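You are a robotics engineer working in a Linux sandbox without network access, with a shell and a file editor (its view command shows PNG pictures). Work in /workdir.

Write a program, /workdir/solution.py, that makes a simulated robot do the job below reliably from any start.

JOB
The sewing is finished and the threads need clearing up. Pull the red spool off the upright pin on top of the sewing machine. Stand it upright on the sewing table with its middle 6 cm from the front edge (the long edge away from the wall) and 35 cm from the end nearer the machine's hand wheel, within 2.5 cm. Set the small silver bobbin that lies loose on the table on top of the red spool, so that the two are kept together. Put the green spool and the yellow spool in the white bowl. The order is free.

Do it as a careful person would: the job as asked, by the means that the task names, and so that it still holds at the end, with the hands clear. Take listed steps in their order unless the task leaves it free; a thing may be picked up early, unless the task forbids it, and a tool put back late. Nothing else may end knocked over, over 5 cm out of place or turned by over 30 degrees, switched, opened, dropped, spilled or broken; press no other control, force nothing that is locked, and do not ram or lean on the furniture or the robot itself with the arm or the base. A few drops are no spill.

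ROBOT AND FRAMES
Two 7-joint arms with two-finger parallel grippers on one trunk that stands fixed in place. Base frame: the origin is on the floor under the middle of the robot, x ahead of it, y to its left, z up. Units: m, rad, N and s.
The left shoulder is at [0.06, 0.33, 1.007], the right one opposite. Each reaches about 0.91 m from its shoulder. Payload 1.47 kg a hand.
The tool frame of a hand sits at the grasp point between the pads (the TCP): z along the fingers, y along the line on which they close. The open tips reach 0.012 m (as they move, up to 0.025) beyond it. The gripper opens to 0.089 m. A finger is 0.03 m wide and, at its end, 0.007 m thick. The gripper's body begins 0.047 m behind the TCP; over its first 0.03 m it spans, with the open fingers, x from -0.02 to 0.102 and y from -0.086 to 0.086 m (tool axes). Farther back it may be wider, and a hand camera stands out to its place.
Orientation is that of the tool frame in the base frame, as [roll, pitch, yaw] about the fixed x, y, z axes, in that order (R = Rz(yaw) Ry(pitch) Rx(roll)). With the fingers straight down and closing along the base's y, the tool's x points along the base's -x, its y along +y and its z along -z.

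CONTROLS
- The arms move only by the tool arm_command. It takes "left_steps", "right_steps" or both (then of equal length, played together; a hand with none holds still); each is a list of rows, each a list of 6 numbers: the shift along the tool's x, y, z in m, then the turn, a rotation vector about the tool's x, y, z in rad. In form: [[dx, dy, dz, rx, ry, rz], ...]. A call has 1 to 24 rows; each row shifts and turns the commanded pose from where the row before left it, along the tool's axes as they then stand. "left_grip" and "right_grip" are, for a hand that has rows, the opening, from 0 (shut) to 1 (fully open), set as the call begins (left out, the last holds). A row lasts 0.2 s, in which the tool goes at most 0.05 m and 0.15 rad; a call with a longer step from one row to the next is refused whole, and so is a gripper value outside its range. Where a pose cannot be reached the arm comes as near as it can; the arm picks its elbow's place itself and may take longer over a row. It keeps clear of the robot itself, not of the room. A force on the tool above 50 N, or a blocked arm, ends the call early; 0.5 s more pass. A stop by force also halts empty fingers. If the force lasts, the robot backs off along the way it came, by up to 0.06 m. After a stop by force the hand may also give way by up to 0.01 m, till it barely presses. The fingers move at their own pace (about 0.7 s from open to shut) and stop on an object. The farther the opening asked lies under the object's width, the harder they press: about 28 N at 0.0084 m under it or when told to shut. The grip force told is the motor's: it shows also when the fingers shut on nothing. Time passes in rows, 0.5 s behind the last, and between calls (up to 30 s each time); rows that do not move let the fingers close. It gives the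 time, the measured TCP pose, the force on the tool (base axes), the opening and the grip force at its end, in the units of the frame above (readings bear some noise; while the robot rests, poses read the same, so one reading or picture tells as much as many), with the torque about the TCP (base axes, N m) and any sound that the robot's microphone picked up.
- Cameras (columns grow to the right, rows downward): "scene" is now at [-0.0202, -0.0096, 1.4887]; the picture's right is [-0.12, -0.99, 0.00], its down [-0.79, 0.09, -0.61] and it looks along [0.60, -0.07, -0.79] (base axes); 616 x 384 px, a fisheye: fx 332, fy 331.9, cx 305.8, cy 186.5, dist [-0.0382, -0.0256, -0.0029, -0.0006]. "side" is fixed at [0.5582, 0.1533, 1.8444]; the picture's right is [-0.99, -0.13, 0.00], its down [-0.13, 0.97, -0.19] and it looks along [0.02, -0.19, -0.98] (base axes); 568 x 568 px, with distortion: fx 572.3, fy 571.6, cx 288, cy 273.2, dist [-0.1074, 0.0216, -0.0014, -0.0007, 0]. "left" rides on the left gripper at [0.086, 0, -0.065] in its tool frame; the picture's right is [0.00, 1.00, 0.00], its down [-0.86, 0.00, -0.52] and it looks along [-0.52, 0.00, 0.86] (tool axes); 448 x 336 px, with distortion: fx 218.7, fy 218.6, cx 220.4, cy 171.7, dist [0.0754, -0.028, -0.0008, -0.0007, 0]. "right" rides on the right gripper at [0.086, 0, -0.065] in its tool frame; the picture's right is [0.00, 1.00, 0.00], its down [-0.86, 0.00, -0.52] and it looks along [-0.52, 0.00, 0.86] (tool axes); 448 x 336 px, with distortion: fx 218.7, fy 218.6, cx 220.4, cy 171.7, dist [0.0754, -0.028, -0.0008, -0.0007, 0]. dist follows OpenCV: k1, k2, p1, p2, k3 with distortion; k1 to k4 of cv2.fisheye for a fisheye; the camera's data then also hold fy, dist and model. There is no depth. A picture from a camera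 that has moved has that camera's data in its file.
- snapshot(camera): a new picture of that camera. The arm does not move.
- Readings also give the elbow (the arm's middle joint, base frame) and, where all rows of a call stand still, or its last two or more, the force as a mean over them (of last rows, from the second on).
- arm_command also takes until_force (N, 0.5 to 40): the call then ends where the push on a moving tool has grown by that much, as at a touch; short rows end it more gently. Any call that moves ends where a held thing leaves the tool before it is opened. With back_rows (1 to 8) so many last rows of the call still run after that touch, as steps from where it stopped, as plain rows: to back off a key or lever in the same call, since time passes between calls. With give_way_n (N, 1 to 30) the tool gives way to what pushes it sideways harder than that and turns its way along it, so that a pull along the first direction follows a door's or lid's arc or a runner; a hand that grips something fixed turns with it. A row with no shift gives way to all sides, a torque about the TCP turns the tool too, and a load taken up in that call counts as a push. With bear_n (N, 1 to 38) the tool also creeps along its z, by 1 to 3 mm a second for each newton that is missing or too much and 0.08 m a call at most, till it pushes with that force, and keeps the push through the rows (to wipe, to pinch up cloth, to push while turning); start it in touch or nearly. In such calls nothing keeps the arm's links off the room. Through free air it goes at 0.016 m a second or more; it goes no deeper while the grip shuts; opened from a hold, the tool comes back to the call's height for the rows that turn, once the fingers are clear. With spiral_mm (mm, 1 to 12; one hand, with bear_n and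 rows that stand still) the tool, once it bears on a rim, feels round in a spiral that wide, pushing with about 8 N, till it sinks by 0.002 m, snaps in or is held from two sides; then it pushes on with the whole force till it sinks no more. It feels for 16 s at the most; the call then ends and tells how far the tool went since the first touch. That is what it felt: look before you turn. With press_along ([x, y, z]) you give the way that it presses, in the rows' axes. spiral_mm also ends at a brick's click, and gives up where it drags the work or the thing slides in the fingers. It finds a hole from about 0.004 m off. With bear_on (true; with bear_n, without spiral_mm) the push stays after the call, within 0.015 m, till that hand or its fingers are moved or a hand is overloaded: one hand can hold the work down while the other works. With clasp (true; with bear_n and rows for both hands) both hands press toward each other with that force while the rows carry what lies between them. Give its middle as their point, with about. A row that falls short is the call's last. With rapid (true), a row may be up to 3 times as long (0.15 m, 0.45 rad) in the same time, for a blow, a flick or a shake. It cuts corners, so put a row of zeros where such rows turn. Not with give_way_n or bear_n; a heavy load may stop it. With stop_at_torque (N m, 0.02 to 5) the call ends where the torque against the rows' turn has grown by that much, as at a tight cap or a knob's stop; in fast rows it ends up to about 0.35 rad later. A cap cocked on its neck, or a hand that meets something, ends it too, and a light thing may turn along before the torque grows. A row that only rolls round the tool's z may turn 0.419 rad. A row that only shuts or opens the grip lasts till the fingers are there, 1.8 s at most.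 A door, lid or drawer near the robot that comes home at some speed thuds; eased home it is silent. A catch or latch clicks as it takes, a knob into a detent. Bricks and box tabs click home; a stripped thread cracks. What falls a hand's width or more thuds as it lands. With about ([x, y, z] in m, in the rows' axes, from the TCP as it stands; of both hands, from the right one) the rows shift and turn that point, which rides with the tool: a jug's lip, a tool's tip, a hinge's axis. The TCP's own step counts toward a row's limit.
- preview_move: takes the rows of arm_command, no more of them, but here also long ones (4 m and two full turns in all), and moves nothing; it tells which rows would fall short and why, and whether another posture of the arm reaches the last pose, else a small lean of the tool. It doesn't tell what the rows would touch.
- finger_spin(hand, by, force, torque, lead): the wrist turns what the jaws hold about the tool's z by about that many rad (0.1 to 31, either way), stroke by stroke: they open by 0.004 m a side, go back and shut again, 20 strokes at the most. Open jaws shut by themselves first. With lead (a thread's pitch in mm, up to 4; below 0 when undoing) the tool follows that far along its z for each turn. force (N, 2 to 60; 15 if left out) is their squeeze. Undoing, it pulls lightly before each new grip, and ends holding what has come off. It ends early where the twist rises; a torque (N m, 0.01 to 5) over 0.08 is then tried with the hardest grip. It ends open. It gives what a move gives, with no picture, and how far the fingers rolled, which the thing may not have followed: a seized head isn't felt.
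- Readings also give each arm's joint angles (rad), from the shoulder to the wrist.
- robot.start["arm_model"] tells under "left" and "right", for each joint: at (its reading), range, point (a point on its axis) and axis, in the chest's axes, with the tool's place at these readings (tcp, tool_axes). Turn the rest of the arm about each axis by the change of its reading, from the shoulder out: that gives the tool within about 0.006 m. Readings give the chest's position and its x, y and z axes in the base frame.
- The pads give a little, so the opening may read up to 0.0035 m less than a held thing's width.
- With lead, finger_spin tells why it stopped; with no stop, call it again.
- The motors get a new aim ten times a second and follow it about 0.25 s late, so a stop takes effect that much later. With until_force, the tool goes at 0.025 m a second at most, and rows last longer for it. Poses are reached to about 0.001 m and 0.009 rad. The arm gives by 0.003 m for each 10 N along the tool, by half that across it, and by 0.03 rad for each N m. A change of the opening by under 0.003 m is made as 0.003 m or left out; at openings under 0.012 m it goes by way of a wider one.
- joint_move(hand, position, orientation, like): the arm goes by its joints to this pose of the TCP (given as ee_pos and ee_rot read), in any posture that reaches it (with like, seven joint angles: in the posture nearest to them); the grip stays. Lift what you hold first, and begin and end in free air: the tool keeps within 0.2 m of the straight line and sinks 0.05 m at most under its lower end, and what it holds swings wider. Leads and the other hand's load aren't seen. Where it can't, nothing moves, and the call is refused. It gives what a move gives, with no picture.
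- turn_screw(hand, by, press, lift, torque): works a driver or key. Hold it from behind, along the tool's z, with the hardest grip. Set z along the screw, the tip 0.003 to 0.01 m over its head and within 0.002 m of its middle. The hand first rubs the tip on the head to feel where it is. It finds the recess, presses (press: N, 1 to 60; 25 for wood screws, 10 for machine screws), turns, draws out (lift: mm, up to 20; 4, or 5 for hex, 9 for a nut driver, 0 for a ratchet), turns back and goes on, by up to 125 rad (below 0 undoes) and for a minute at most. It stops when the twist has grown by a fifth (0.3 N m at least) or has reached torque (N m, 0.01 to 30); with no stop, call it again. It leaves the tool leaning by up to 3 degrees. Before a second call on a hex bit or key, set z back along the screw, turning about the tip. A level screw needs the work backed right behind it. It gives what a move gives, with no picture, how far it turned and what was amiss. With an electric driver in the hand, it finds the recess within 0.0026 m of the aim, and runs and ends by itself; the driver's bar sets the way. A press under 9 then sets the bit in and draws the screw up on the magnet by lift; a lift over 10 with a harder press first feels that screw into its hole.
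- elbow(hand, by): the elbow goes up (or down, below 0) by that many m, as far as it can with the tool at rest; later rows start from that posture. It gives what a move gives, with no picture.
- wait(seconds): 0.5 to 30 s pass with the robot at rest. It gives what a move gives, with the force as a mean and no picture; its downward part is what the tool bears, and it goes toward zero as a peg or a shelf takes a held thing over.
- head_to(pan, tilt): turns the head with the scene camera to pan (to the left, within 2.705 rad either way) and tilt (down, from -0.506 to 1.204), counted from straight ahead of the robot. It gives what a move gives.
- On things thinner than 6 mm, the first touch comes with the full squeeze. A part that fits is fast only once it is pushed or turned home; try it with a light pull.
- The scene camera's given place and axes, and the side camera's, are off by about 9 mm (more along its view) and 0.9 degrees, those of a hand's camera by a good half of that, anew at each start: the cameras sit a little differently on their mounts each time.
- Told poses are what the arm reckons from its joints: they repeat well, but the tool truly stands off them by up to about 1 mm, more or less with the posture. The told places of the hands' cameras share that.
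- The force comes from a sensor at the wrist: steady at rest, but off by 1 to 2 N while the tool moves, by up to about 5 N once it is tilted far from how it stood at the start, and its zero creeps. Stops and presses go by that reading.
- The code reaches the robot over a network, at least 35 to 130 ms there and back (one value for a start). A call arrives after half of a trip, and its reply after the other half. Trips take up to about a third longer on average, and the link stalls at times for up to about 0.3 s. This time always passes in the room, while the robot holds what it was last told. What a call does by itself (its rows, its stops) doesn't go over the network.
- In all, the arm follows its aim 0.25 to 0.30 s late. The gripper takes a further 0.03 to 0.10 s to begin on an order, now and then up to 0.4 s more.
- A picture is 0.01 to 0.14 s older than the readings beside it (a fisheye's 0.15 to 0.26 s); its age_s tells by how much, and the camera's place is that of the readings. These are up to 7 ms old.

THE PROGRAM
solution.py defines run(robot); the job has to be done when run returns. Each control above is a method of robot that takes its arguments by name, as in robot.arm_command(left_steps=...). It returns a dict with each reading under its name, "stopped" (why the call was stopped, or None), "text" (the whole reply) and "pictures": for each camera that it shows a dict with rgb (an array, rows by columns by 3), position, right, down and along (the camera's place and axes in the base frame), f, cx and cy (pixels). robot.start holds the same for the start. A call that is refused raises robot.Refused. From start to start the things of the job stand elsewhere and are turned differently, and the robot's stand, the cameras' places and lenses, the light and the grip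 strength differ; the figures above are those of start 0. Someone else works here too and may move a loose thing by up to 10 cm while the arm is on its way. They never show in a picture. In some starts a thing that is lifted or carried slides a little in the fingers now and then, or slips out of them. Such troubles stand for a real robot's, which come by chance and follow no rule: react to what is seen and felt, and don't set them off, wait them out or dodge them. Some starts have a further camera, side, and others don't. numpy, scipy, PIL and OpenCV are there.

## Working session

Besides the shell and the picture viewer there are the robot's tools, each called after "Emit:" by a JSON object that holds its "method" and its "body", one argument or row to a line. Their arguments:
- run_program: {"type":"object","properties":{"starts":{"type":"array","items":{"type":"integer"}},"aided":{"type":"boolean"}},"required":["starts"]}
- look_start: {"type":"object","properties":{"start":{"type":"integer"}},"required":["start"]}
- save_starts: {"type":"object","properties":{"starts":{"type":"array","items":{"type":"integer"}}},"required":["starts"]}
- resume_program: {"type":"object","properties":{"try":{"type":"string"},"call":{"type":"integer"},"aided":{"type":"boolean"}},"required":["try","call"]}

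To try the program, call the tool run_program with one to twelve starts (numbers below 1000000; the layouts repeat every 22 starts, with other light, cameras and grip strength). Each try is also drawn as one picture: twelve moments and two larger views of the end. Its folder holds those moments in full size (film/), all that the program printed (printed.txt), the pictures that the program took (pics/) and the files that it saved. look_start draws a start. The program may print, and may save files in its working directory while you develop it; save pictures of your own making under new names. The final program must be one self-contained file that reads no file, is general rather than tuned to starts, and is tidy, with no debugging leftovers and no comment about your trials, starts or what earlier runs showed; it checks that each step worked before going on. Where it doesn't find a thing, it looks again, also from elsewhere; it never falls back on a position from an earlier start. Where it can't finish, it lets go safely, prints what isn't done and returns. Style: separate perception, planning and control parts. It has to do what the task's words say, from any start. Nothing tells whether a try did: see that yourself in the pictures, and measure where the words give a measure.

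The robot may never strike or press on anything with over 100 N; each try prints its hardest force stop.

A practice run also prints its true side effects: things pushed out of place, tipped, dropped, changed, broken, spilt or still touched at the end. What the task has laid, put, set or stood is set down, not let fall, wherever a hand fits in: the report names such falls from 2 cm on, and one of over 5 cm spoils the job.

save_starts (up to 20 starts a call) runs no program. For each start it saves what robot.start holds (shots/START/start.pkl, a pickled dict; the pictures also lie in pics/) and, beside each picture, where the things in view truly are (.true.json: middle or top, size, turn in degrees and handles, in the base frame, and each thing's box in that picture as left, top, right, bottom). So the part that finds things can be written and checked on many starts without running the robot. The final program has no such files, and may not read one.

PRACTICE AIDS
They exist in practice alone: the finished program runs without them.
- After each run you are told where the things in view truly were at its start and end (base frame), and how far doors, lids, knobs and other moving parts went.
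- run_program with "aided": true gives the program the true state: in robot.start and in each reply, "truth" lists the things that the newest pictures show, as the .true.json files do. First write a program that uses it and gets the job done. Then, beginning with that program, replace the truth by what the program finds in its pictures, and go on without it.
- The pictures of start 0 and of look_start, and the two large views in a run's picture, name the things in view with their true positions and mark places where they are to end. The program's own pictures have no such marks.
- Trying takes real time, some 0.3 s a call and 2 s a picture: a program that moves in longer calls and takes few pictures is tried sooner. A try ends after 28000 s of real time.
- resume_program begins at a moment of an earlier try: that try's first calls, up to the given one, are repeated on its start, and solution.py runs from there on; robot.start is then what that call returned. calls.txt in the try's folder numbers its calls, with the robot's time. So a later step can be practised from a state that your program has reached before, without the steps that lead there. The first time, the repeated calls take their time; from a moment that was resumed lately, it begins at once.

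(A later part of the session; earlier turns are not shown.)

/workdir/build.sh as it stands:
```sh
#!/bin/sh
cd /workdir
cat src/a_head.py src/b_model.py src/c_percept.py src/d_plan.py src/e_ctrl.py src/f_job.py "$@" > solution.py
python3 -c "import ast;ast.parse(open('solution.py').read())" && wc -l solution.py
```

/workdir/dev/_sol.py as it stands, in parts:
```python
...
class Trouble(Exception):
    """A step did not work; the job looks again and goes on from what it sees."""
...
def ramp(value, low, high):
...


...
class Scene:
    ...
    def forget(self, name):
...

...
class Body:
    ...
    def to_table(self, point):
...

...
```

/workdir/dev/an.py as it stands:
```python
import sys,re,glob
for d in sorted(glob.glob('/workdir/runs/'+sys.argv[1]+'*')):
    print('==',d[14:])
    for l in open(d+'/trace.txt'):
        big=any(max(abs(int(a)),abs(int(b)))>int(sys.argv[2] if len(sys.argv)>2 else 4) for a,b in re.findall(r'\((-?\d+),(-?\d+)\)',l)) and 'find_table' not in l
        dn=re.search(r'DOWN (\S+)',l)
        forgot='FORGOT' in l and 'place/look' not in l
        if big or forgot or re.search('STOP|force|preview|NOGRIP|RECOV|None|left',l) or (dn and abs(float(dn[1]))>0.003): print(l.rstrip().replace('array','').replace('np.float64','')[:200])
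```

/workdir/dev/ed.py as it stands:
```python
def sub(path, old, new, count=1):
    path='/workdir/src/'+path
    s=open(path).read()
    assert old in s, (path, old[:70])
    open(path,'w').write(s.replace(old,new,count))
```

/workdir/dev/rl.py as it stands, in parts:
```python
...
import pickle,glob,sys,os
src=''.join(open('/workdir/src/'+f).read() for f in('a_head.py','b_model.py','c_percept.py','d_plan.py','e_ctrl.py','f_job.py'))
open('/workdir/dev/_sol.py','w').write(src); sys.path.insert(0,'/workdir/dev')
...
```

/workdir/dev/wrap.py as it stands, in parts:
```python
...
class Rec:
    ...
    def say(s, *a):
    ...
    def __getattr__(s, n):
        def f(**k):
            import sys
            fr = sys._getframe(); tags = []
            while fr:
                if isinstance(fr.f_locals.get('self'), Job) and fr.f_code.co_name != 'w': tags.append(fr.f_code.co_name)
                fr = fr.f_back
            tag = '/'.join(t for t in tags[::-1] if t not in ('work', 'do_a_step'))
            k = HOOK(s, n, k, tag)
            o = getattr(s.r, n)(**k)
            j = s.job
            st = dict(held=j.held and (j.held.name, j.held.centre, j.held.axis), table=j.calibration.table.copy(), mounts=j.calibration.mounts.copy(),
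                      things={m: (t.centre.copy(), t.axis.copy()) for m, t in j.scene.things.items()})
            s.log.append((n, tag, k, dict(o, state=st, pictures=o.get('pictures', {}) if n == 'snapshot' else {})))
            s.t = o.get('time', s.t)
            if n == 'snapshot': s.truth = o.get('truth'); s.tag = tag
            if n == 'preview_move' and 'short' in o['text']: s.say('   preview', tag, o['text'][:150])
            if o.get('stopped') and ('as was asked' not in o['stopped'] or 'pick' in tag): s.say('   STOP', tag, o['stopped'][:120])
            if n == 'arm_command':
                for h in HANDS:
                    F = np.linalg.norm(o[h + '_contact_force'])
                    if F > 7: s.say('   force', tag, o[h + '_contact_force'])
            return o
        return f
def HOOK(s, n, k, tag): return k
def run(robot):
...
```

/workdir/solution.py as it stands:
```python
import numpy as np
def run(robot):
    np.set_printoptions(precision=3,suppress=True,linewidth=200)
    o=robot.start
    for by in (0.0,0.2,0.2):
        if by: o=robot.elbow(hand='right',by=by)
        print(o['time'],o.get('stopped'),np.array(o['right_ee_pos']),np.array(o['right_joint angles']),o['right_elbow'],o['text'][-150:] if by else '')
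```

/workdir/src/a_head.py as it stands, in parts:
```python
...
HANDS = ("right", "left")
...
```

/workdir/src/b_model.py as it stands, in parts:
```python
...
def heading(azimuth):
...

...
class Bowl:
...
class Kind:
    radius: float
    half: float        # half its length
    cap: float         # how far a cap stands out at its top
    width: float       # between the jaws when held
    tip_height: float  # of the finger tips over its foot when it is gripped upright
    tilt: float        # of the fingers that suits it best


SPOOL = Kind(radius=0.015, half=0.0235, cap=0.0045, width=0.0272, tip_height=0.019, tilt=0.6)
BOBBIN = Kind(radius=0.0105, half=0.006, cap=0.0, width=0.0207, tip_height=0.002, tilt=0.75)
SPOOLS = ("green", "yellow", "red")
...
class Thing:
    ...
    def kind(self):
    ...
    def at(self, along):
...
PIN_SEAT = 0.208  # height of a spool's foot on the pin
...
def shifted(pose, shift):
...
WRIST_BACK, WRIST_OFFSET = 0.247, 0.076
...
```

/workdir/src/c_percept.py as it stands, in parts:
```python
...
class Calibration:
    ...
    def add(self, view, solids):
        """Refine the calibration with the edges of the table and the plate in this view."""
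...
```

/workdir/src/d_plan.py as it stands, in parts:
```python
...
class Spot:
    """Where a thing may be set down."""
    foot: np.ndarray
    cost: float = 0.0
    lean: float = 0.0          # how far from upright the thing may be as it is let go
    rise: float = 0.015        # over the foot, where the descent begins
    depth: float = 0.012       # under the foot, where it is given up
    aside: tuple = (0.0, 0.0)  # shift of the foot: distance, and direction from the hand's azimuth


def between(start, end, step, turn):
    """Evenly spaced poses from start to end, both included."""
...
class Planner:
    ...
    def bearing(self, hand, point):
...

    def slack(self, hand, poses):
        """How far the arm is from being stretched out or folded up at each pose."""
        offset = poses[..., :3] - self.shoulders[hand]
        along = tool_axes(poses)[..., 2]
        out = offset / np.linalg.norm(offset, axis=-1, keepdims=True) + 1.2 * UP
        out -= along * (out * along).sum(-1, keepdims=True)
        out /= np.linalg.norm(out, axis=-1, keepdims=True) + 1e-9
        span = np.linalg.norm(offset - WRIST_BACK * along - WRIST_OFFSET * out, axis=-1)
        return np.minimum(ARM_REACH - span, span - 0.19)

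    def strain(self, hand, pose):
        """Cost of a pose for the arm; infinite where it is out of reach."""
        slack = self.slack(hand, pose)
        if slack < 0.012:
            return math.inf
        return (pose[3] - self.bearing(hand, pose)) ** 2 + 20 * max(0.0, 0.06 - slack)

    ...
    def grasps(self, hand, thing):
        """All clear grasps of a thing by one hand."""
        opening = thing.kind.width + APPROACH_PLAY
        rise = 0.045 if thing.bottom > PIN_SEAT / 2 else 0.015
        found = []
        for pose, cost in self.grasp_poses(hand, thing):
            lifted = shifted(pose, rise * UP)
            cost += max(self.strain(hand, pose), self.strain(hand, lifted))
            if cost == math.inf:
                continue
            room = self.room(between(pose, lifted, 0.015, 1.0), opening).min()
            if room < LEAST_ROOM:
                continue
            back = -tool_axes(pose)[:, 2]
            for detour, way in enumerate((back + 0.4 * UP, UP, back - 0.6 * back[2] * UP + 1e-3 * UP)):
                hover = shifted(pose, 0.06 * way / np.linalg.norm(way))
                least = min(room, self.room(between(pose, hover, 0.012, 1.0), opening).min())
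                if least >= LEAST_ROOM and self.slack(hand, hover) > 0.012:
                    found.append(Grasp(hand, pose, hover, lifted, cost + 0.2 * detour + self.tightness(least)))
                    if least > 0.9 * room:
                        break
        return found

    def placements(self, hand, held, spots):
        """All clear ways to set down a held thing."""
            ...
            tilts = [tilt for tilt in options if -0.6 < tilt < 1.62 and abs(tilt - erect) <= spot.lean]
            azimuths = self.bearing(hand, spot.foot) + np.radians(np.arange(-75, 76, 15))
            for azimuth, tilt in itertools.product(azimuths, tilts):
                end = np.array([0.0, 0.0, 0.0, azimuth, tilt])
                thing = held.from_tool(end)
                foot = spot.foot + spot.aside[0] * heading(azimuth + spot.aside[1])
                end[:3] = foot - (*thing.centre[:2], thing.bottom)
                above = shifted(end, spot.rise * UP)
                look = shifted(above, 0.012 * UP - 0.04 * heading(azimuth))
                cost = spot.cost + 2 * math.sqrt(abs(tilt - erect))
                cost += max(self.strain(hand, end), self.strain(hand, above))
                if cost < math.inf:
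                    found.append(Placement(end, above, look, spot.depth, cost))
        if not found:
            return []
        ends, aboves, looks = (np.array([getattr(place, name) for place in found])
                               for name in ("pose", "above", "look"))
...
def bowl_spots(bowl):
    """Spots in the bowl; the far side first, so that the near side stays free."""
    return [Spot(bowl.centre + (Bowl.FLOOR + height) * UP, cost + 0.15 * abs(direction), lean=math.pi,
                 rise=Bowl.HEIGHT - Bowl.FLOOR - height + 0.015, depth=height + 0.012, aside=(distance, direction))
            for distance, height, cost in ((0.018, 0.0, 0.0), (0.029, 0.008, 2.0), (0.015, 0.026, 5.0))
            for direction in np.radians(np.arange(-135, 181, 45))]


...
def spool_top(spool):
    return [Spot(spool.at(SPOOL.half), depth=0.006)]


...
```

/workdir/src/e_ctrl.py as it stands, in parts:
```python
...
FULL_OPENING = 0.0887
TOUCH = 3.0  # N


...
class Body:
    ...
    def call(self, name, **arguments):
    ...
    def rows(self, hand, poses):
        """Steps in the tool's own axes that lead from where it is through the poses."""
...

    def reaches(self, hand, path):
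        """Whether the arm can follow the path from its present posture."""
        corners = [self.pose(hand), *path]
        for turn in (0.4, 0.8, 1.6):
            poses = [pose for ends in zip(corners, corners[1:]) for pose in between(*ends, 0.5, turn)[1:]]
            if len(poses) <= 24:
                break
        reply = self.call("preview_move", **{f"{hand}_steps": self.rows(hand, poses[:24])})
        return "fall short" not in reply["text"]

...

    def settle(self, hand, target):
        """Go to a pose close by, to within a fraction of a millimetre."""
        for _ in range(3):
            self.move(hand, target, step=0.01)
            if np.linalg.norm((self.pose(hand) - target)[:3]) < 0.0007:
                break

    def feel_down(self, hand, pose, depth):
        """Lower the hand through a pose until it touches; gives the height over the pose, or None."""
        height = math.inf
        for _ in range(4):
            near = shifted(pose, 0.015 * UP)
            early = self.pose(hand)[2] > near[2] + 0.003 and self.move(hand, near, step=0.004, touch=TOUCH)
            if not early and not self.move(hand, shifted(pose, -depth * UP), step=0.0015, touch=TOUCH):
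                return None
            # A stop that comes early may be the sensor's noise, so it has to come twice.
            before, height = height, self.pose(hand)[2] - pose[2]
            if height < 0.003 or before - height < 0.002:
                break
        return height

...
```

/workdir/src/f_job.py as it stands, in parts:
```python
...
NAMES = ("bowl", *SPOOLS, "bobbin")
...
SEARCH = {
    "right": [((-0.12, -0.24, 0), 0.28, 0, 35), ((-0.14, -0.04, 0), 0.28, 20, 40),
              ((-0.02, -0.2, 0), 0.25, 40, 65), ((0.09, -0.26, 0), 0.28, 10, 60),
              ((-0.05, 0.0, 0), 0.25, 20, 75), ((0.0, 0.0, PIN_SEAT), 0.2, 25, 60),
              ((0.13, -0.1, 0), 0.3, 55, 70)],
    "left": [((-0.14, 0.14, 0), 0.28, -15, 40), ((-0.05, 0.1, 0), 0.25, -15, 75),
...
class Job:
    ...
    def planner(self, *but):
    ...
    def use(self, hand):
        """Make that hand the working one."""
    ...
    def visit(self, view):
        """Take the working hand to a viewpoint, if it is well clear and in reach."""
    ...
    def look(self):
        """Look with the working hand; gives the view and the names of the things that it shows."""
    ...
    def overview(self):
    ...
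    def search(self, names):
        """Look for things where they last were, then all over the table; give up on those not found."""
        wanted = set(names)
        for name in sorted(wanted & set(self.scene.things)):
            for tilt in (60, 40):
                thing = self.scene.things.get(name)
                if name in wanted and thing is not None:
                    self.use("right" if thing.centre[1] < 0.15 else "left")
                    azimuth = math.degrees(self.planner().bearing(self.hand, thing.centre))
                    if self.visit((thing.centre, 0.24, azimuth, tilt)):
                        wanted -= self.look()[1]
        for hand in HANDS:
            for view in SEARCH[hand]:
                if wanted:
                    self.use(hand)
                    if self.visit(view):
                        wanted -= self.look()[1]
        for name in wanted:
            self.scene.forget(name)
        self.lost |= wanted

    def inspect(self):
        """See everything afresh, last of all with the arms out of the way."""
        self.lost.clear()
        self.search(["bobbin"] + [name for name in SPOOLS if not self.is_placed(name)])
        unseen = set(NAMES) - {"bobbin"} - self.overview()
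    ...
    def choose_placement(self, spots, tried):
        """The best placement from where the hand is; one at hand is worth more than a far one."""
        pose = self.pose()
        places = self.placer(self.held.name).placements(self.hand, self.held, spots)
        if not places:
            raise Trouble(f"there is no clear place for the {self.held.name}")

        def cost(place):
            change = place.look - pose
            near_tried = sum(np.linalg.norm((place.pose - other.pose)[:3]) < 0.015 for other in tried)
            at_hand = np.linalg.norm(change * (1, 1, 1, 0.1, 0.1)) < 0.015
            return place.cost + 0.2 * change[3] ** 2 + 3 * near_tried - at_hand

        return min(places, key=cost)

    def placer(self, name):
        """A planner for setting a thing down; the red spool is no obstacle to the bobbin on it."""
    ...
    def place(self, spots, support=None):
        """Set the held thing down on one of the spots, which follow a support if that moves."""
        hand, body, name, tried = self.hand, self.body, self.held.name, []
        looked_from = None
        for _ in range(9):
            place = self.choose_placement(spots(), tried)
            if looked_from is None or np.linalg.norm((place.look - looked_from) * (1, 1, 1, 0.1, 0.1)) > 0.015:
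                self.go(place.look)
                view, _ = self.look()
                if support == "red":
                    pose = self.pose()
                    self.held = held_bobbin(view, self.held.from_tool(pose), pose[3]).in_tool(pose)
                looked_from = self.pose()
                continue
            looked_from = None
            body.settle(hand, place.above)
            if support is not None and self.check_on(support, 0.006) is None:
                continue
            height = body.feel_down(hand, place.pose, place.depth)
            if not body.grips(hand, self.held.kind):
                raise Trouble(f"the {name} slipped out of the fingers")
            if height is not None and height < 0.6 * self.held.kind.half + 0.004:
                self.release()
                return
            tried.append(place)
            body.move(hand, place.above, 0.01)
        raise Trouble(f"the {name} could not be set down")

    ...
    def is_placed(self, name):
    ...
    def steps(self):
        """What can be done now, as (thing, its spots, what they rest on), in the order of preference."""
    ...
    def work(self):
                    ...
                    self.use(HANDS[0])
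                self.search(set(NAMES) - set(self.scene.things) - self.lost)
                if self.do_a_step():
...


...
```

Emit:
{"method": "resume_program", "body": {
  "try": "008_start1007",
  "call": 35,
  "aided": true
}}

```text
start 1007: the program ran to its end; ended at 57 s after 2 calls; force stops 0; side effects: spool is still touched; picture: runs/009_start1007/film.png
truly, at the start (base frame, m): thread spool middle [0.815, 0.06, 0.991], turned 0.0 degrees; sewing table middle [0.815, 0.17, 0.378], turned -90.0 degrees; bobbin middle [0.588, -0.177, 0.766], turned 177.0 degrees; thread spool middle [0.607, -0.228, 0.783], turned 95.0 degrees; batter bowl middle [0.633, 0.163, 0.794], turned -88.0 degrees; thread spool middle [0.783, -0.114, 0.783], turned 174.0 degrees
truly, at the end (base frame, m): thread spool middle [0.815, 0.06, 0.991], turned 0.0 degrees; sewing table middle [0.815, 0.17, 0.378], turned -90.0 degrees; bobbin middle [0.588, -0.177, 0.766], turned 177.0 degrees; thread spool middle [0.66, -0.008, 0.85], turned 119.0 degrees; batter bowl middle [0.633, 0.163, 0.794], turned -88.0 degrees; thread spool middle [0.783, -0.114, 0.783], turned 174.0 degrees; sewing machine wheel middle [0.815, -0.075, 0.923], turned to 0.0 degrees (shut 0.0, open 360.0); upper right sewing drawer middle [0.735, -0.2, 0.659], slid to 0.0 (shut 0.0, open 0.281); presser foot lever middle [0.832, 0.278, 0.822], slid to 0.0 (shut 0.0, open 0.02); lower right sewing drawer middle [0.735, -0.2, 0.529], slid to 0.0 (shut 0.0, open 0.281); bottom right notions cabinet drawer middle [0.973, 0.024, 1.149], slid to 0.0 (shut 0.0, open 0.125); bottom third notions cabinet drawer middle [0.973, 0.121, 1.149], slid to 0.0 (shut 0.0, open 0.125)
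truly, parts that move: sewing machine wheel turns from 0 (shut) to 360 (open) degrees: 0 at the start, 0 to 0 on the way, 0 at the end; upper right sewing drawer slides from 0 (shut) to 281 (open) mm: 0 at the start, 0 to 0 on the way, 0 at the end; bottom right notions cabinet drawer slides from 0 (shut) to 125 (open) mm: 0 at the start, 0 to 0 on the way, 0 at the end; third right notions cabinet drawer slides from 0 (shut) to 125 (open) mm: 0 at the start, 0 to 0 on the way, 0 at the end; bottom third notions cabinet drawer slides from 0 (shut) to 125 (open) mm: 0 at the start, 0 to 0 on the way, 0 at the end; lower right sewing drawer slides from 0 (shut) to 281 (open) mm: 0 at the start, 0 to 0 on the way, 0 at the end; presser foot lever slides from 0 (shut) to 20 (open) mm: 0 at the start, 0 to 0 on the way, 0 at the end
54.3 None [ 0.655 -0.011  0.871] [ 0.99   0.878 -0.923  1.44  -1.902 -0.606  2.349] [0.2301, -0.148, 1.1698] 
55.6 None [ 0.655 -0.01   0.872] [ 0.791  0.766 -0.543  1.358 -2.414 -0.466  2.683] [0.245, -0.182, 1.1869] the arm can: row 1
chest position: [0.0, -0.0001, 1.0071]
chest axes: [[1.0, 0.0, 0.0], [0.0, 1.0, 0.0], [0.0, 0.0, 1.0]]
head pan, tilt: [0.0, 0.848]
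56.5 None [ 0.655 -0.01   0.872] [ 0.792  0.766 -0.545  1.356 -2.41  -0.468  2.683] [0.2449, -0.1809, 1.187] the arm can: row 1
chest position: [0.0, -0.0001, 1.0071]
chest axes: [[1.0, 0.0, 0.0], [0.0, 1.0, 0.0], [0.0, 0.0, 1.0]]
head pan, tilt: [0.0, 0.848]
```

Emit:
{"method": "resume_program", "body": {
  "try": "008_start1006",
  "call": 34,
  "aided": true
}}

```text
start 1006: the program ran to its end; ended at 54 s after 2 calls; force stops 0; side effects: spool is still touched; picture: runs/010_start1006/film.png
truly, at the start (base frame, m): thread spool middle [0.765, 0.01, 0.991], turned 0.0 degrees; sewing table middle [0.765, 0.12, 0.378], turned -90.0 degrees; bobbin middle [0.629, -0.035, 0.766], turned -168.0 degrees; thread spool middle [0.745, -0.141, 0.783], turned -82.0 degrees; batter bowl middle [0.618, 0.289, 0.794], turned 77.0 degrees; thread spool middle [0.792, -0.332, 0.783], turned 162.0 degrees
truly, at the end (base frame, m): thread spool middle [0.765, 0.01, 0.991], turned 0.0 degrees; sewing table middle [0.765, 0.12, 0.378], turned -90.0 degrees; bobbin middle [0.629, -0.035, 0.766], turned -168.0 degrees; thread spool middle [0.567, 0.234, 0.882], turned -83.0 degrees; batter bowl middle [0.618, 0.289, 0.794], turned 77.0 degrees; thread spool middle [0.792, -0.332, 0.783], turned 162.0 degrees; needle bar middle [0.765, 0.22, 0.826], slid to 0.0 (shut 0.0, open 0.021); presser foot lever middle [0.782, 0.228, 0.822], slid to 0.0 (shut 0.0, open 0.02); cloth patch middle [0.668, 0.478, 0.761], its own corners [[0.587, 0.559, 0.761], [0.588, 0.401, 0.761], [0.745, 0.399, 0.763], [0.744, 0.557, 0.761]], 100% lying open; upper left sewing drawer middle [0.685, 0.49, 0.659], slid to -0.0 (shut 0.0, open 0.281); top do key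 middle [0.684, 0.665, 0.915], slid to -0.0 (shut 0.0, open 0.007); sewing machine wheel middle [0.765, -0.125, 0.923], turned to 0.0 degrees (shut 0.0, open 360.0); high si key middle [0.684, 0.69, 0.915], slid to -0.0 (shut 0.0, open 0.007); pillow cloth middle [0.888, 0.478, 0.761], its own corners [[0.803, 0.564, 0.761], [0.793, 0.407, 0.761], [0.969, 0.394, 0.761], [0.979, 0.551, 0.761]], 100% lying open; bottom left notions cabinet drawer middle [0.923, 0.266, 1.149], slid to 0.0 (shut 0.0, open 0.125); bottom second notions cabinet drawer middle [0.923, 0.169, 1.149], slid to 0.0 (shut 0.0, open 0.125)
truly, parts that move: top do key slides from 0 (shut) to 7 (open) mm: -0 at the start, -0 to -0 on the way, -0 at the end; high si key slides from 0 (shut) to 7 (open) mm: -0 at the start, -0 to -0 on the way, -0 at the end; high la key slides from 0 (shut) to 7 (open) mm: -0 at the start, -0 to -0 on the way, -0 at the end; high sol key slides from 0 (shut) to 7 (open) mm: -0 at the start, -0 to -0 on the way, -0 at the end; sewing machine wheel turns from 0 (shut) to 360 (open) degrees: 0 at the start, 0 to 0 on the way, 0 at the end; upper right sewing drawer slides from 0 (shut) to 281 (open) mm: 0 at the start, 0 to 0 on the way, 0 at the end; bottom right notions cabinet drawer slides from 0 (shut) to 125 (open) mm: 0 at the start, 0 to 0 on the way, 0 at the end; third right notions cabinet drawer slides from 0 (shut) to 125 (open) mm: 0 at the start, 0 to 0 on the way, 0 at the end
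51.4 None [0.563 0.231 0.902] [ 0.405  1.157  1.183  1.134  1.459 -0.759 -2.238] [0.295, -0.1771, 1.1071] 
52.7 None [0.564 0.231 0.902] [ 0.548  0.976  0.764  1.117  1.854 -0.545 -2.29 ] [0.2662, -0.161, 1.14] rm can: row 1
chest position: [-0.0001, -0.0001, 1.0071]
chest axes: [[1.0, 0.0, 0.0], [0.0, 1.0, 0.0], [0.0, 0.0, 1.0]]
head pan, tilt: [0.002, 0.85]
53.8 None [0.564 0.231 0.902] [ 0.621  0.939  0.604  1.082  2.065 -0.485 -2.4  ] [0.256, -0.153, 1.145] rm can: row 1
chest position: [-0.0001, -0.0001, 1.0071]
chest axes: [[1.0, 0.0, 0.0], [0.0, 1.0, 0.0], [0.0, 0.0, 1.0]]
head pan, tilt: [0.002, 0.85]
```

```bash
cd /workdir/dev && python3 - <<'EOF'
from ed import sub
d='d_plan.py'
sub(d,'''    def slack(self, hand, poses):
        """How far the arm is from being stretched out or folded up at each pose."""''','''    def slack(self, hand, poses, wrist=1):
        """How far the arm is from being stretched out or folded up; wrist is -1 if it has flipped."""''')
sub(d,'WRIST_OFFSET * out, axis=-1)','wrist * WRIST_OFFSET * out, axis=-1)')
sub(d,'''        return (pose[3] - self.bearing(hand, pose)) ** 2 + 20 * max(0.0, 0.06 - slack)''','''        doubt = 1.2 * ramp(-self.slack(hand, pose, wrist=-1), -0.01, 0.02)
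        return (pose[3] - self.bearing(hand, pose)) ** 2 + 20 * max(0.0, 0.06 - slack) + doubt''')
sub(d,'rise = 0.045 if thing.bottom > PIN_SEAT / 2 else 0.015','rise = 0.045 if thing.bottom > PIN_SEAT / 2 else 0.018')
sub(d,'rise: float = 0.015 ','rise: float = 0.025 ')
sub(d,'rise=Bowl.HEIGHT - Bowl.FLOOR - height + 0.015','rise=Bowl.HEIGHT - Bowl.FLOOR - height + 0.02')
sub(d,'return [Spot(spool.at(SPOOL.half), depth=0.006)]','return [Spot(spool.at(SPOOL.half), rise=0.016, depth=0.006)]')
sub(d,'shifted(above, 0.012 * UP - 0.04 * heading(azimuth))','shifted(above, 0.008 * UP - 0.04 * heading(azimuth))')
e='e_ctrl.py'
s=open('/workdir/src/e_ctrl.py').read()
a,b=s.index('    def reaches('),s.index('    def settle(')
s=s[:a]+'''    def can_follow(self, hand, poses):
        reply = self.call("preview_move", **{f"{hand}_steps": self.rows(hand, poses)})
        return "fall short" not in reply["text"]

    def reaches(self, hand, path):
        """Whether the arm can follow a path from its present posture, judged in coarse steps."""
        corners = [self.pose(hand), *path]
        for coarseness in (1, 2, 4, 8):
            poses = [pose for ends in zip(corners, corners[1:])
                     for pose in between(*ends, 0.05 * coarseness, 0.2 * coarseness)[1:]]
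            if len(poses) <= MOST_ROWS:
                break
        return self.can_follow(hand, poses[:MOST_ROWS])

    def move(self, hand, target, step=0.035, touch=None):
        """Go straight to a pose. With touch (N), stop at a contact and tell whether there was one."""
        options = {} if touch is None else {"until_force": touch}
        start = self.pose(hand)
        poses = between(start, target, step, min(0.11, 5 * step))[1:]
        for first in range(0, len(poses), MOST_ROWS):
            part = poses[first:first + MOST_ROWS]
            if np.abs(target - start).max() > 0.035 and not self.can_follow(hand, part):
                raise Trouble(f"the {hand} arm cannot reach that far")
            stopped = self.call("arm_command", **{f"{hand}_steps": self.rows(hand, part)}, **options)["stopped"]
            if stopped and "left the tool" in stopped:
                raise Trouble(f"the load slipped out of the {hand} hand")
            if stopped and touch is None:
                raise Trouble(f"the {hand} hand {stopped}")
            if stopped:
                return True
        error = self.pose(hand) - target
        if np.linalg.norm(error[:3]) > 0.006 or np.abs(error[3:]).max() > 0.05:
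            raise Trouble(f"the {hand} hand fell short of its pose")
        return False

'''+s[b:]
s=s.replace('TOUCH = 3.0  # N\n','MOST_ROWS = 24\nTOUCH = 3.0  # N\n').replace('near = shifted(pose, 0.015 * UP)','near = shifted(pose, 0.022 * UP)').replace('near[2] + 0.003 and','near[2] + 0.005 and')
s=s.replace('''        """Go to a pose close by, to within a fraction of a millimetre."""
        for _ in range(3):
            self.move(hand, target, step=0.01)
            if np.linalg.norm((self.pose(hand) - target)[:3]) < 0.0007:
                break
''','''        """Go to a pose close by, to within a millimetre."""
        for _ in range(2):
            if np.abs((self.pose(hand) - target) * (1, 1, 1, 0.05, 0.05)).max() > 0.001:
                self.move(hand, target, step=0.01)
''')
open('/workdir/src/e_ctrl.py','w').write(s)
f='f_job.py'
sub(f,'''        places = self.placer(self.held.name).placements(self.hand, self.held, spots)
        if not places:
            raise Trouble(f"there is no clear place for the {self.held.name}")

''','''
''')
sub(f,'''        return min(places, key=cost)
''','''        places = self.placer(self.held.name).placements(self.hand, self.held, spots)
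        for place in sorted(places, key=cost)[:12]:
            if self.body.reaches(self.hand, [place.look, place.above, place.pose]):
                return place
        raise Trouble(f"there is no clear place in reach for the {self.held.name}")
''')
sub(f,'height < 0.6 * self.held.kind.half + 0.004:','height < self.held.kind.slide:')
sub('b_model.py','''    tilt: float        # of the fingers that suits it best
''','''    tilt: float        # of the fingers that suits it best
    slide: float       # how far it can slide down between the pads and still be held
''')
sub('b_model.py','tilt=0.6)','tilt=0.6, slide=0.02)')
sub('b_model.py','tilt=0.75)','tilt=0.75, slide=0.01)')
s=open('/workdir/src/f_job.py').read()
a,b=s.index('        for name in sorted(wanted & set(self.scene.things)):'),s.index('        for name in wanted:\n')
s=s[:a]+'''        for hand in HANDS:
            for name, tilt in itertools.product(sorted(wanted), (60, 40)):
                if name in wanted and name in self.scene.things:
                    self.use(hand)
                    aim = self.scene.things.get(name)
                    azimuth = aim and math.degrees(self.planner().bearing(hand, aim.centre))
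                    if aim and self.visit((aim.centre, 0.24, azimuth, tilt)):
                        wanted -= self.look()[1]
            for view in SEARCH[hand]:
                if wanted:
                    self.use(hand)
                    if self.visit(view):
                        wanted -= self.look()[1]
'''+s[b:]
open('/workdir/src/f_job.py','w').write(s)
EOF
sed -n '/def search/,/def check_on/p' /workdir/src/f_job.py
```

```text
    def search(self, names):
        """Look for things where they last were, then all over the table; give up on those not found."""
        wanted = set(names)
        for hand in HANDS:
            for name, tilt in itertools.product(sorted(wanted), (60, 40)):
                if name in wanted and name in self.scene.things:
                    self.use(hand)
                    aim = self.scene.things.get(name)
                    azimuth = aim and math.degrees(self.planner().bearing(hand, aim.centre))
                    if aim and self.visit((aim.centre, 0.24, azimuth, tilt)):
                        wanted -= self.look()[1]
            for view in SEARCH[hand]:
                if wanted:
                    self.use(hand)
                    if self.visit(view):
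                        wanted -= self.look()[1]
        for name in wanted:
            self.scene.forget(name)
        self.lost |= wanted

    def inspect(self):
        """See everything afresh, last of all with the arms out of the way."""
        self.lost.clear()
        self.search(["bobbin"] + [name for name in SPOOLS if not self.is_placed(name)])
        unseen = set(NAMES) - {"bobbin"} - self.overview()
        if unseen:
            self.search(unseen)

    # Handling

    def check_on(self, name, tolerance):
```

```bash
cd /workdir/dev && python3 - <<'EOF'
s=open('/workdir/src/f_job.py').read()
a,b=s.index('    def search('),s.index('    # Handling')
s=s[:a]+'''    def search_views(self, hand, names):
        """Views of where those things last were, then of the whole table."""
        aims = [self.scene.things[name].centre for name in sorted(names) if name in self.scene.things]
        return [(aim, 0.24, math.degrees(self.planner().bearing(hand, aim)), tilt)
                for tilt in (60, 40) for aim in aims] + SEARCH[hand]

    def search(self, names):
        """Look about until those things are seen, or else count them as lost; gives all that was seen."""
        seen = set()
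        for hand in HANDS:
            for view in self.search_views(hand, names - seen):
                if names <= seen:
                    return seen
                self.use(hand)
                if self.visit(view):
                    seen |= self.look()[1]
        for name in names - seen:
            self.scene.forget(name)
            self.lost.add(name)
        return seen

    def inspect(self):
        """See everything afresh, from close by and with the arms out of the way."""
        seen = self.search({"bobbin"} | {name for name in SPOOLS if not self.is_placed(name)})
        seen |= self.overview()
        self.search(set(NAMES) - seen - self.lost)

'''+s[b:]
s=s.replace('self.search(set(NAMES) - set(self.scene.things) - self.lost)','self.lost -= set(self.scene.things)\n                self.search(set(NAMES) - set(self.scene.things) - self.lost)')
open('/workdir/src/f_job.py','w').write(s)
w=open('wrap.py').read()
w=w.replace('''            k = HOOK(s, n, k, tag)
            o = getattr(s.r, n)(**k)''','''            o = HOOK(s, n, k, tag) or getattr(s.r, n)(**k)''').replace('def HOOK(s, n, k, tag): return k','def HOOK(s, n, k, tag): return None')
open('wrap.py','w').write(w)
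open('drop.py','w').write('''
def HOOK(s, n, k, tag, S={}):
    j = s.job
    if 'rng' not in S:
        S['rng'] = rng = np.random.default_rng(int(np.asarray(s.start['pictures']['scene']['rgb']).sum()))
        S['due'] = {'red': int(rng.integers(3, 24)), 'bobbin': int(rng.integers(2, 14))}
    if n != 'arm_command' or j.held is None or 'follow' not in tag or j.held.name not in S['due']: return None
    key = j.hand + '_steps'; rows = k[key]; name = j.held.name
    if S['due'][name] > len(rows): S['due'][name] -= len(rows); return None
    m = S['due'].pop(name)
    s.r.arm_command(**{key: rows[:m]})
    s.r.arm_command(**{key: [[0.0] * 6] * 2, j.hand + '_grip': (j.held.kind.width + 0.008) / 0.0887})
    o = s.r.arm_command(**{key: [[0.0] * 6], j.hand + '_grip': 0.0})
    s.say('FORCED DROP', name, j.body.to_table(o[j.hand + '_ee_pos']))
    return dict(o, stopped='the held thing left the tool')
''')
EOF
cd .. && sed -i "s/NOGRIP|/NOGRIP|FORCED|/" dev/an.py && ./build.sh dev/wrap.py dev/drop.py
```

```text
1867 solution.py
```

Emit:
{"method": "run_program", "body": {
  "starts": [1010,1011,1012,1013,1014,1015],
  "aided": true
}}

```text
start 1010: the program ran to its end; ended at 455 s after 454 calls; force stops 0; side effects: spool tipped; spool was dropped, not set down; thread spool was let fall 11 cm into its place; picture: runs/011_start1010/film.png
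truly, at the start (base frame, m): thread spool middle [0.765, 0.06, 0.991], turned 0.0 degrees; sewing table middle [0.765, 0.17, 0.378], turned -90.0 degrees; bobbin middle [0.79, -0.237, 0.766], turned 4.0 degrees; thread spool middle [0.668, -0.103, 0.783], turned -88.0 degrees; batter bowl middle [0.591, 0.261, 0.794], turned -46.0 degrees; thread spool middle [0.705, -0.263, 0.783], turned -16.0 degrees
truly, at the end (base frame, m): thread spool middle [0.639, 0.087, 0.774], turned -170.0 degrees; sewing table middle [0.765, 0.17, 0.378], turned -90.0 degrees; bobbin middle [0.79, -0.237, 0.766], turned 4.0 degrees; thread spool middle [0.601, 0.275, 0.802], turned -61.0 degrees; batter bowl middle [0.591, 0.261, 0.794], turned -46.0 degrees; thread spool middle [0.581, 0.249, 0.802], turned 16.0 degrees; cloth patch middle [0.668, 0.528, 0.761], its own corners [[0.587, 0.609, 0.761], [0.588, 0.451, 0.761], [0.745, 0.449, 0.763], [0.744, 0.607, 0.761]], 100% lying open
truly, parts that move: top do key slides from 0 (shut) to 7 (open) mm: -0 at the start, -0 to -0 on the way, -0 at the end; high si key slides from 0 (shut) to 7 (open) mm: -0 at the start, -0 to -0 on the way, -0 at the end; sewing machine wheel turns from 0 (shut) to 360 (open) degrees: 0 at the start, 0 to 0 on the way, 0 at the end; upper right sewing drawer slides from 0 (shut) to 281 (open) mm: 0 at the start, 0 to 0 on the way, 0 at the end; bottom right notions cabinet drawer slides from 0 (shut) to 125 (open) mm: 0 at the start, 0 to 0 on the way, 0 at the end; third right notions cabinet drawer slides from 0 (shut) to 125 (open) mm: 0 at the start, 0 to 0 on the way, 0 at the end; bottom third notions cabinet drawer slides from 0 (shut) to 125 (open) mm: 0 at the start, 0 to 0 on the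 way, 0 at the end; lower right sewing drawer slides from 0 (shut) to 281 (open) mm: 0 at the start, 0 to 0 on the way, 0 at the end
Starting over: the load slipped out of the right hand.
Not done: the red spool upright on its spot; the bobbin on the red spool.

start 1011: the program ran to its end; ended at 163 s after 140 calls; force stops 0; side effects: spool tipped; spool was dropped, not set down; thread spool was let fall 11 cm into its place; picture: runs/011_start1011/film.png
truly, at the start (base frame, m): thread spool middle [0.765, 0.01, 0.991], turned 0.0 degrees; sewing table middle [0.765, 0.12, 0.378], turned -90.0 degrees; bobbin middle [0.739, -0.255, 0.766], turned -119.0 degrees; thread spool middle [0.637, -0.092, 0.783], turned -15.0 degrees; batter bowl middle [0.596, 0.12, 0.794], turned -110.0 degrees; thread spool middle [0.689, -0.278, 0.783], turned -111.0 degrees; top do key middle [0.684, 0.665, 0.915], slid to -0.0 (shut 0.0, open 0.007); high si key middle [0.684, 0.69, 0.915], slid to -0.0 (shut 0.0, open 0.007); high la key middle [0.684, 0.715, 0.915], slid to -0.0 (shut 0.0, open 0.007); high sol key middle [0.684, 0.74, 0.915], slid to -0.0 (shut 0.0, open 0.007); high fa key middle [0.684, 0.765, 0.915], slid to -0.0 (shut 0.0, open 0.007); high mi key middle [0.684, 0.79, 0.915], slid to -0.0 (shut 0.0, open 0.007); high la sharp key middle [0.74, 0.702, 0.92], slid to -0.0 (shut 0.0, open 0.007); high re key middle [0.684, 0.815, 0.915], slid to -0.0 (shut 0.0, open 0.007); high sol sharp key middle [0.74, 0.727, 0.92], slid to -0.0 (shut 0.0, open 0.007); high fa sharp key middle [0.74, 0.752, 0.92], slid to -0.0 (shut 0.0, open 0.007)
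truly, at the end (base frame, m): thread spool middle [0.733, 0.026, 0.78], turned 166.0 degrees; sewing table middle [0.765, 0.12, 0.378], turned -90.0 degrees; bobbin middle [0.739, -0.255, 0.766], turned -119.0 degrees; thread spool middle [0.61, 0.13, 0.802], turned -7.0 degrees; batter bowl middle [0.596, 0.12, 0.794], turned -109.0 degrees; thread spool middle [0.583, 0.108, 0.802], turned -86.0 degrees; top do key middle [0.684, 0.665, 0.915], slid to -0.0 (shut 0.0, open 0.007); cloth patch middle [0.668, 0.478, 0.761], its own corners [[0.587, 0.559, 0.761], [0.588, 0.401, 0.761], [0.745, 0.399, 0.763], [0.744, 0.557, 0.761]], 100% lying open; high si key middle [0.684, 0.69, 0.915], slid to -0.0 (shut 0.0, open 0.007); high la key middle [0.684, 0.715, 0.915], slid to -0.0 (shut 0.0, open 0.007)
truly, parts that move: top do key slides from 0 (shut) to 7 (open) mm: -0 at the start, -0 to -0 on the way, -0 at the end; high si key slides from 0 (shut) to 7 (open) mm: -0 at the start, -0 to -0 on the way, -0 at the end; high la key slides from 0 (shut) to 7 (open) mm: -0 at the start, -0 to -0 on the way, -0 at the end; high sol key slides from 0 (shut) to 7 (open) mm: -0 at the start, -0 to -0 on the way, -0 at the end; high fa key slides from 0 (shut) to 7 (open) mm: -0 at the start, -0 to -0 on the way, -0 at the end; high mi key slides from 0 (shut) to 7 (open) mm: -0 at the start, -0 to -0 on the way, -0 at the end; high la sharp key slides from 0 (shut) to 7 (open) mm: -0 at the start, -0 to -0 on the way, -0 at the end; high re key slides from 0 (shut) to 7 (open) mm: -0 at the start, -0 to -0 on the way, -0 at the end
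Starting over: the load slipped out of the right hand.
Not done: the red spool upright on its spot; the bobbin on the red spool.

start 1012: the program ran to its end; ended at 325 s after 240 calls; force stops 0; side effects: none; picture: runs/011_start1012/film.png
truly, at the start (base frame, m): thread spool middle [0.765, 0.06, 0.991], turned 0.0 degrees; sewing table middle [0.765, 0.17, 0.378], turned -90.0 degrees; bobbin middle [0.7, -0.093, 0.766], turned -95.0 degrees; thread spool middle [0.611, -0.269, 0.783], turned -127.0 degrees; batter bowl middle [0.582, 0.222, 0.794], turned -10.0 degrees; thread spool middle [0.54, -0.154, 0.783], turned -163.0 degrees
truly, at the end (base frame, m): thread spool middle [0.576, 0.034, 0.783], turned 8.0 degrees; sewing table middle [0.765, 0.17, 0.378], turned -90.0 degrees; bobbin middle [0.577, 0.035, 0.813], turned -11.0 degrees; thread spool middle [0.57, 0.208, 0.805], turned -97.0 degrees; batter bowl middle [0.582, 0.222, 0.794], turned -10.0 degrees; thread spool middle [0.599, 0.238, 0.8], turned 139.0 degrees; cloth patch middle [0.668, 0.528, 0.761], its own corners [[0.587, 0.609, 0.761], [0.588, 0.451, 0.761], [0.745, 0.449, 0.763], [0.744, 0.607, 0.761]], 100% lying open; top do key middle [0.684, 0.715, 0.915], slid to -0.0 (shut 0.0, open 0.007)
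truly, parts that move: top do key slides from 0 (shut) to 7 (open) mm: -0 at the start, -0 to -0 on the way, -0 at the end; high si key slides from 0 (shut) to 7 (open) mm: -0 at the start, -0 to -0 on the way, -0 at the end; sewing machine wheel turns from 0 (shut) to 360 (open) degrees: 0 at the start, 0 to 0 on the way, 0 at the end; upper right sewing drawer slides from 0 (shut) to 281 (open) mm: 0 at the start, 0 to 0 on the way, 0 at the end; bottom right notions cabinet drawer slides from 0 (shut) to 125 (open) mm: 0 at the start, 0 to 0 on the way, 0 at the end; third right notions cabinet drawer slides from 0 (shut) to 125 (open) mm: 0 at the start, 0 to 0 on the way, 0 at the end; bottom third notions cabinet drawer slides from 0 (shut) to 125 (open) mm: 0 at the start, 0 to 0 on the way, 0 at the end; lower right sewing drawer slides from 0 (shut) to 281 (open) mm: 0 at the start, 0 to 0 on the way, 0 at the end
Starting over: the load slipped out of the right hand.
Starting over: the load slipped out of the right hand.
Starting over: the red slipped out of the fingers.
Starting over: the load slipped out of the right hand.
Done.

start 1013: the program ran to its end; ended at 325 s after 269 calls; force stops 0; side effects: none; picture: runs/011_start1013/film.png
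truly, at the start (base frame, m): thread spool middle [0.765, 0.01, 0.991], turned 0.0 degrees; sewing table middle [0.765, 0.12, 0.378], turned -90.0 degrees; bobbin middle [0.576, -0.149, 0.766], turned -169.0 degrees; thread spool middle [0.646, -0.176, 0.783], turned -118.0 degrees; batter bowl middle [0.584, 0.24, 0.794], turned 96.0 degrees; thread spool middle [0.769, -0.303, 0.783], turned -22.0 degrees
truly, at the end (base frame, m): thread spool middle [0.592, -0.015, 0.783], turned -19.0 degrees; sewing table middle [0.765, 0.12, 0.378], turned -90.0 degrees; bobbin middle [0.592, -0.016, 0.813], turned -157.0 degrees; thread spool middle [0.592, 0.248, 0.802], turned -105.0 degrees; batter bowl middle [0.584, 0.24, 0.794], turned 96.0 degrees; thread spool middle [0.573, 0.224, 0.805], turned 26.0 degrees; top do key middle [0.684, 0.665, 0.915], slid to -0.0 (shut 0.0, open 0.007); cloth patch middle [0.668, 0.478, 0.761], its own corners [[0.587, 0.559, 0.761], [0.588, 0.401, 0.761], [0.745, 0.399, 0.763], [0.744, 0.557, 0.761]], 100% lying open; high si key middle [0.684, 0.69, 0.915], slid to -0.0 (shut 0.0, open 0.007); high la key middle [0.684, 0.715, 0.915], slid to -0.0 (shut 0.0, open 0.007); high sol key middle [0.684, 0.74, 0.915], slid to -0.0 (shut 0.0, open 0.007)
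truly, parts that move: top do key slides from 0 (shut) to 7 (open) mm: -0 at the start, -0 to -0 on the way, -0 at the end; high si key slides from 0 (shut) to 7 (open) mm: -0 at the start, -0 to -0 on the way, -0 at the end; high la key slides from 0 (shut) to 7 (open) mm: -0 at the start, -0 to -0 on the way, -0 at the end; high sol key slides from 0 (shut) to 7 (open) mm: -0 at the start, -0 to -0 on the way, -0 at the end; sewing machine wheel turns from 0 (shut) to 360 (open) degrees: 0 at the start, 0 to 0 on the way, 0 at the end; upper right sewing drawer slides from 0 (shut) to 281 (open) mm: 0 at the start, 0 to 0 on the way, 0 at the end; bottom right notions cabinet drawer slides from 0 (shut) to 125 (open) mm: 0 at the start, 0 to 0 on the way, 0 at the end; third right notions cabinet drawer slides from 0 (shut) to 125 (open) mm: 0 at the start, 0 to 0 on the way, 0 at the end
Starting over: the load slipped out of the right hand.
Starting over: there is no clear place in reach for the red.
Done.

start 1014: the program ran to its end; ended at 172 s after 137 calls; force stops 0; side effects: spool tipped; spool was dropped, not set down; thread spool was let fall 13 cm into its place; picture: runs/011_start1014/film.png
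truly, at the start (base frame, m): thread spool middle [0.765, 0.06, 0.991], turned 0.0 degrees; sewing table middle [0.765, 0.17, 0.378], turned -90.0 degrees; bobbin middle [0.734, -0.127, 0.766], turned 134.0 degrees; thread spool middle [0.693, -0.178, 0.783], turned 99.0 degrees; batter bowl middle [0.591, 0.173, 0.794], turned -159.0 degrees; thread spool middle [0.57, -0.28, 0.783], turned 12.0 degrees
truly, at the end (base frame, m): thread spool middle [0.629, 0.105, 0.774], turned -178.0 degrees; sewing table middle [0.765, 0.17, 0.378], turned -90.0 degrees; bobbin middle [0.734, -0.127, 0.766], turned 134.0 degrees; thread spool middle [0.58, 0.161, 0.802], turned 129.0 degrees; batter bowl middle [0.591, 0.173, 0.794], turned -159.0 degrees; thread spool middle [0.603, 0.185, 0.802], turned 40.0 degrees; cloth patch middle [0.668, 0.528, 0.761], its own corners [[0.587, 0.609, 0.761], [0.588, 0.451, 0.761], [0.745, 0.449, 0.763], [0.744, 0.607, 0.761]], 100% lying open; top do key middle [0.684, 0.715, 0.915], slid to -0.0 (shut 0.0, open 0.007)
truly, parts that move: top do key slides from 0 (shut) to 7 (open) mm: -0 at the start, -0 to -0 on the way, -0 at the end; high si key slides from 0 (shut) to 7 (open) mm: -0 at the start, -0 to -0 on the way, -0 at the end; sewing machine wheel turns from 0 (shut) to 360 (open) degrees: 0 at the start, 0 to 0 on the way, 0 at the end; upper right sewing drawer slides from 0 (shut) to 281 (open) mm: 0 at the start, 0 to 0 on the way, 0 at the end; bottom right notions cabinet drawer slides from 0 (shut) to 125 (open) mm: 0 at the start, 0 to 0 on the way, 0 at the end; third right notions cabinet drawer slides from 0 (shut) to 125 (open) mm: 0 at the start, 0 to 0 on the way, 0 at the end; bottom third notions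 cabinet drawer slides from 0 (shut) to 125 (open) mm: 0 at the start, 0 to 0 on the way, 0 at the end; lower right sewing drawer slides from 0 (shut) to 281 (open) mm: 0 at the start, 0 to 0 on the way, 0 at the end
Starting over: the load slipped out of the right hand.
Not done: the red spool upright on its spot; the bobbin on the red spool.

start 1015: the program ran to its end; ended at 274 s after 259 calls; force stops 0; side effects: none; picture: runs/011_start1015/film.png
truly, at the start (base frame, m): thread spool middle [0.765, 0.06, 0.991], turned 0.0 degrees; sewing table middle [0.765, 0.17, 0.378], turned -90.0 degrees; bobbin middle [0.662, 0.062, 0.766], turned 78.0 degrees; thread spool middle [0.706, -0.221, 0.783], turned 37.0 degrees; batter bowl middle [0.607, 0.248, 0.794], turned 88.0 degrees; thread spool middle [0.692, -0.127, 0.783], turned -23.0 degrees
truly, at the end (base frame, m): thread spool middle [0.585, 0.039, 0.783], turned 7.0 degrees; sewing table middle [0.765, 0.17, 0.378], turned -90.0 degrees; bobbin middle [0.585, 0.038, 0.813], turned 89.0 degrees; thread spool middle [0.596, 0.235, 0.802], turned 64.0 degrees; batter bowl middle [0.607, 0.248, 0.794], turned 88.0 degrees; thread spool middle [0.618, 0.261, 0.802], turned 5.0 degrees; cloth patch middle [0.668, 0.528, 0.761], its own corners [[0.587, 0.609, 0.761], [0.588, 0.451, 0.761], [0.745, 0.449, 0.763], [0.744, 0.607, 0.761]], 100% lying open; top do key middle [0.684, 0.715, 0.915], slid to -0.0 (shut 0.0, open 0.007)
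truly, parts that move: top do key slides from 0 (shut) to 7 (open) mm: -0 at the start, -0 to -0 on the way, -0 at the end; high si key slides from 0 (shut) to 7 (open) mm: -0 at the start, -0 to -0 on the way, -0 at the end; sewing machine wheel turns from 0 (shut) to 360 (open) degrees: 0 at the start, 0 to 0 on the way, 0 at the end; upper right sewing drawer slides from 0 (shut) to 281 (open) mm: 0 at the start, 0 to 0 on the way, 0 at the end; bottom right notions cabinet drawer slides from 0 (shut) to 125 (open) mm: 0 at the start, 0 to 0 on the way, 0 at the end; third right notions cabinet drawer slides from 0 (shut) to 125 (open) mm: 0 at the start, 0 to 0 on the way, 0 at the end; bottom third notions cabinet drawer slides from 0 (shut) to 125 (open) mm: 0 at the start, 0 to 0 on the way, 0 at the end; second right notions cabinet drawer slides from 0 (shut) to 125 (open) mm: 0 at the start, 0 to 0 on the way, 0 at the end
Starting over: the load slipped out of the right hand.
Done.
```

```bash
cd /workdir && show(){ sed 's/array//g;s/np.float64//g' runs/$1/trace.txt | awk '/FORCED/{f=1} f' | grep -v -E "survey|  route" | head -n $2 | cut -c1-175; echo; }; show 011_start1010 24; show 011_start1011 12; show 011_start1014 12
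```

```text
 131.1 FORCED DROP red [-0.099 -0.011  0.147]
 135.7    STOP place/go/follow the held thing left the tool
 135.7 NOGRIP 0.0
 139.5 right recover/look gre(-1,0) yel(0,0) red:FORGOT cpu 0.2
 144.2 scene recover/overview bow(-3,-2) gre(-1,0) yel(0,0) red[-0.131  0.032  0.014][ 0.516 -0.856  0.   ](5,-6) cpu 0.2
 144.2 RECOVERED
 166.8 GRASP red ('left', ([-0.131,  0.032,  0.036]), ([-59.,  16.]), (2.95)) cpu 1.8
 171.0 left pick/check_on/look red(2,-2) cpu 0.1
 175.2 left pick/check_on/look red[-0.128  0.029  0.024](2,-3) cpu 0.1
 185.3 GRASP red ('right', ([-0.133,  0.026,  0.047]), ([36., 40.]), (0.01)) cpu 0.7
 190.1 right pick/check_on/look bow(1,0) gre(1,0) yel(1,0) red[-0.126  0.027  0.014][-0.265  0.964  0.   ](0,0) cpu 0.2
 190.1 GRASP red ('right', ([-0.129,  0.036,  0.029]), ([105.,   8.]), (4.91)) cpu 0.3
 195.8 right pick/check_on/look red(0,-1) cpu 0.2
 199.3 right pick/check_on/look red[-0.125  0.025  0.024](-1,1) cpu 0.1
 201.2 GRASP red ('right', ([-0.13 ,  0.022,  0.047]), ([36., 40.]), (0.01)) cpu 0.7
 206.7 right pick/check_on/look bow(1,0) gre(1,0) yel(1,0) red[-0.126  0.026  0.014][-0.289  0.957  0.   ](0,0) cpu 0.2
 206.7 GRASP red ('right', ([-0.128,  0.036,  0.029]), ([107.,   8.]), (5.17)) cpu 0.3
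 211.6 right pick/check_on/look red(0,-1) cpu 0.2
 215.8 right pick/check_on/look red[-0.126  0.026  0.024](0,0) cpu 0.1
 217.8 GRASP red ('right', ([-0.131,  0.023,  0.047]), ([36., 40.]), (0.01)) cpu 0.8
 222.9 right pick/check_on/look bow(1,0) gre(1,0) yel(1,0) red[-0.126  0.026  0.014][-0.265  0.964  0.   ](0,0) cpu 0.2
 222.9 GRASP red ('right', ([-0.129,  0.036,  0.029]), ([105.,   8.]), (4.93)) cpu 0.3
 227.6 right pick/check_on/look red(0,-2) cpu 0.2
 232.0 right pick/check_on/look red[-0.126  0.026  0.024](0,0) cpu 0.1

 132.0 FORCED DROP red [-0.097 -0.01   0.15 ]
 136.6    STOP place/go/follow the held thing left the tool
 136.6 NOGRIP 0.0
 140.3 right recover/look red[-0.033  0.018  0.018][0.312 0.95  0.   ](-2,0) cpu 0.2
 146.8 scene recover/overview bow(-3,1) gre(-2,1) yel(-2,2) red(-2,0) cpu 0.2
 146.8 RECOVERED
 146.8 GRASP red None cpu 0.1
 146.8 GRASP red None cpu 0.0
 149.5 right inspect/search/look bob(-1,1) cpu 0.1
 151.2 right inspect/search/look bob(-2,3) cpu 0.1
 152.6 right inspect/search/look bob(0,2) cpu 0.1
 155.4 right inspect/search/look bow(-3,1) gre(-2,1) yel(-3,1) red(-2,-2) bob(0,2) cpu 0.3

 144.6 FORCED DROP red [-0.093 -0.013  0.166]
 149.0    STOP place/go/follow the held thing left the tool
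 149.0 NOGRIP 0.0
 152.8 right recover/look red:FORGOT cpu 0.2
 157.2 scene recover/overview bow(0,0) gre(1,0) red[-0.139  0.044  0.024](4,0) cpu 0.2
 157.2 RECOVERED
 157.2 GRASP red None cpu 0.3
 161.1 right inspect/search/look bob(1,-1) cpu 0.1
 163.4 right inspect/search/look bow(2,1) gre(1,0) yel(1,0) red[-0.137  0.046  0.014][-0.05   0.999  0.   ](2,-2) cpu 0.2
 169.6 scene inspect/overview bow(2,1) gre(1,0) red(2,-2) cpu 0.2
 169.6 GRASP red None cpu 0.1
 169.6 GRASP red None cpu 0.1
```

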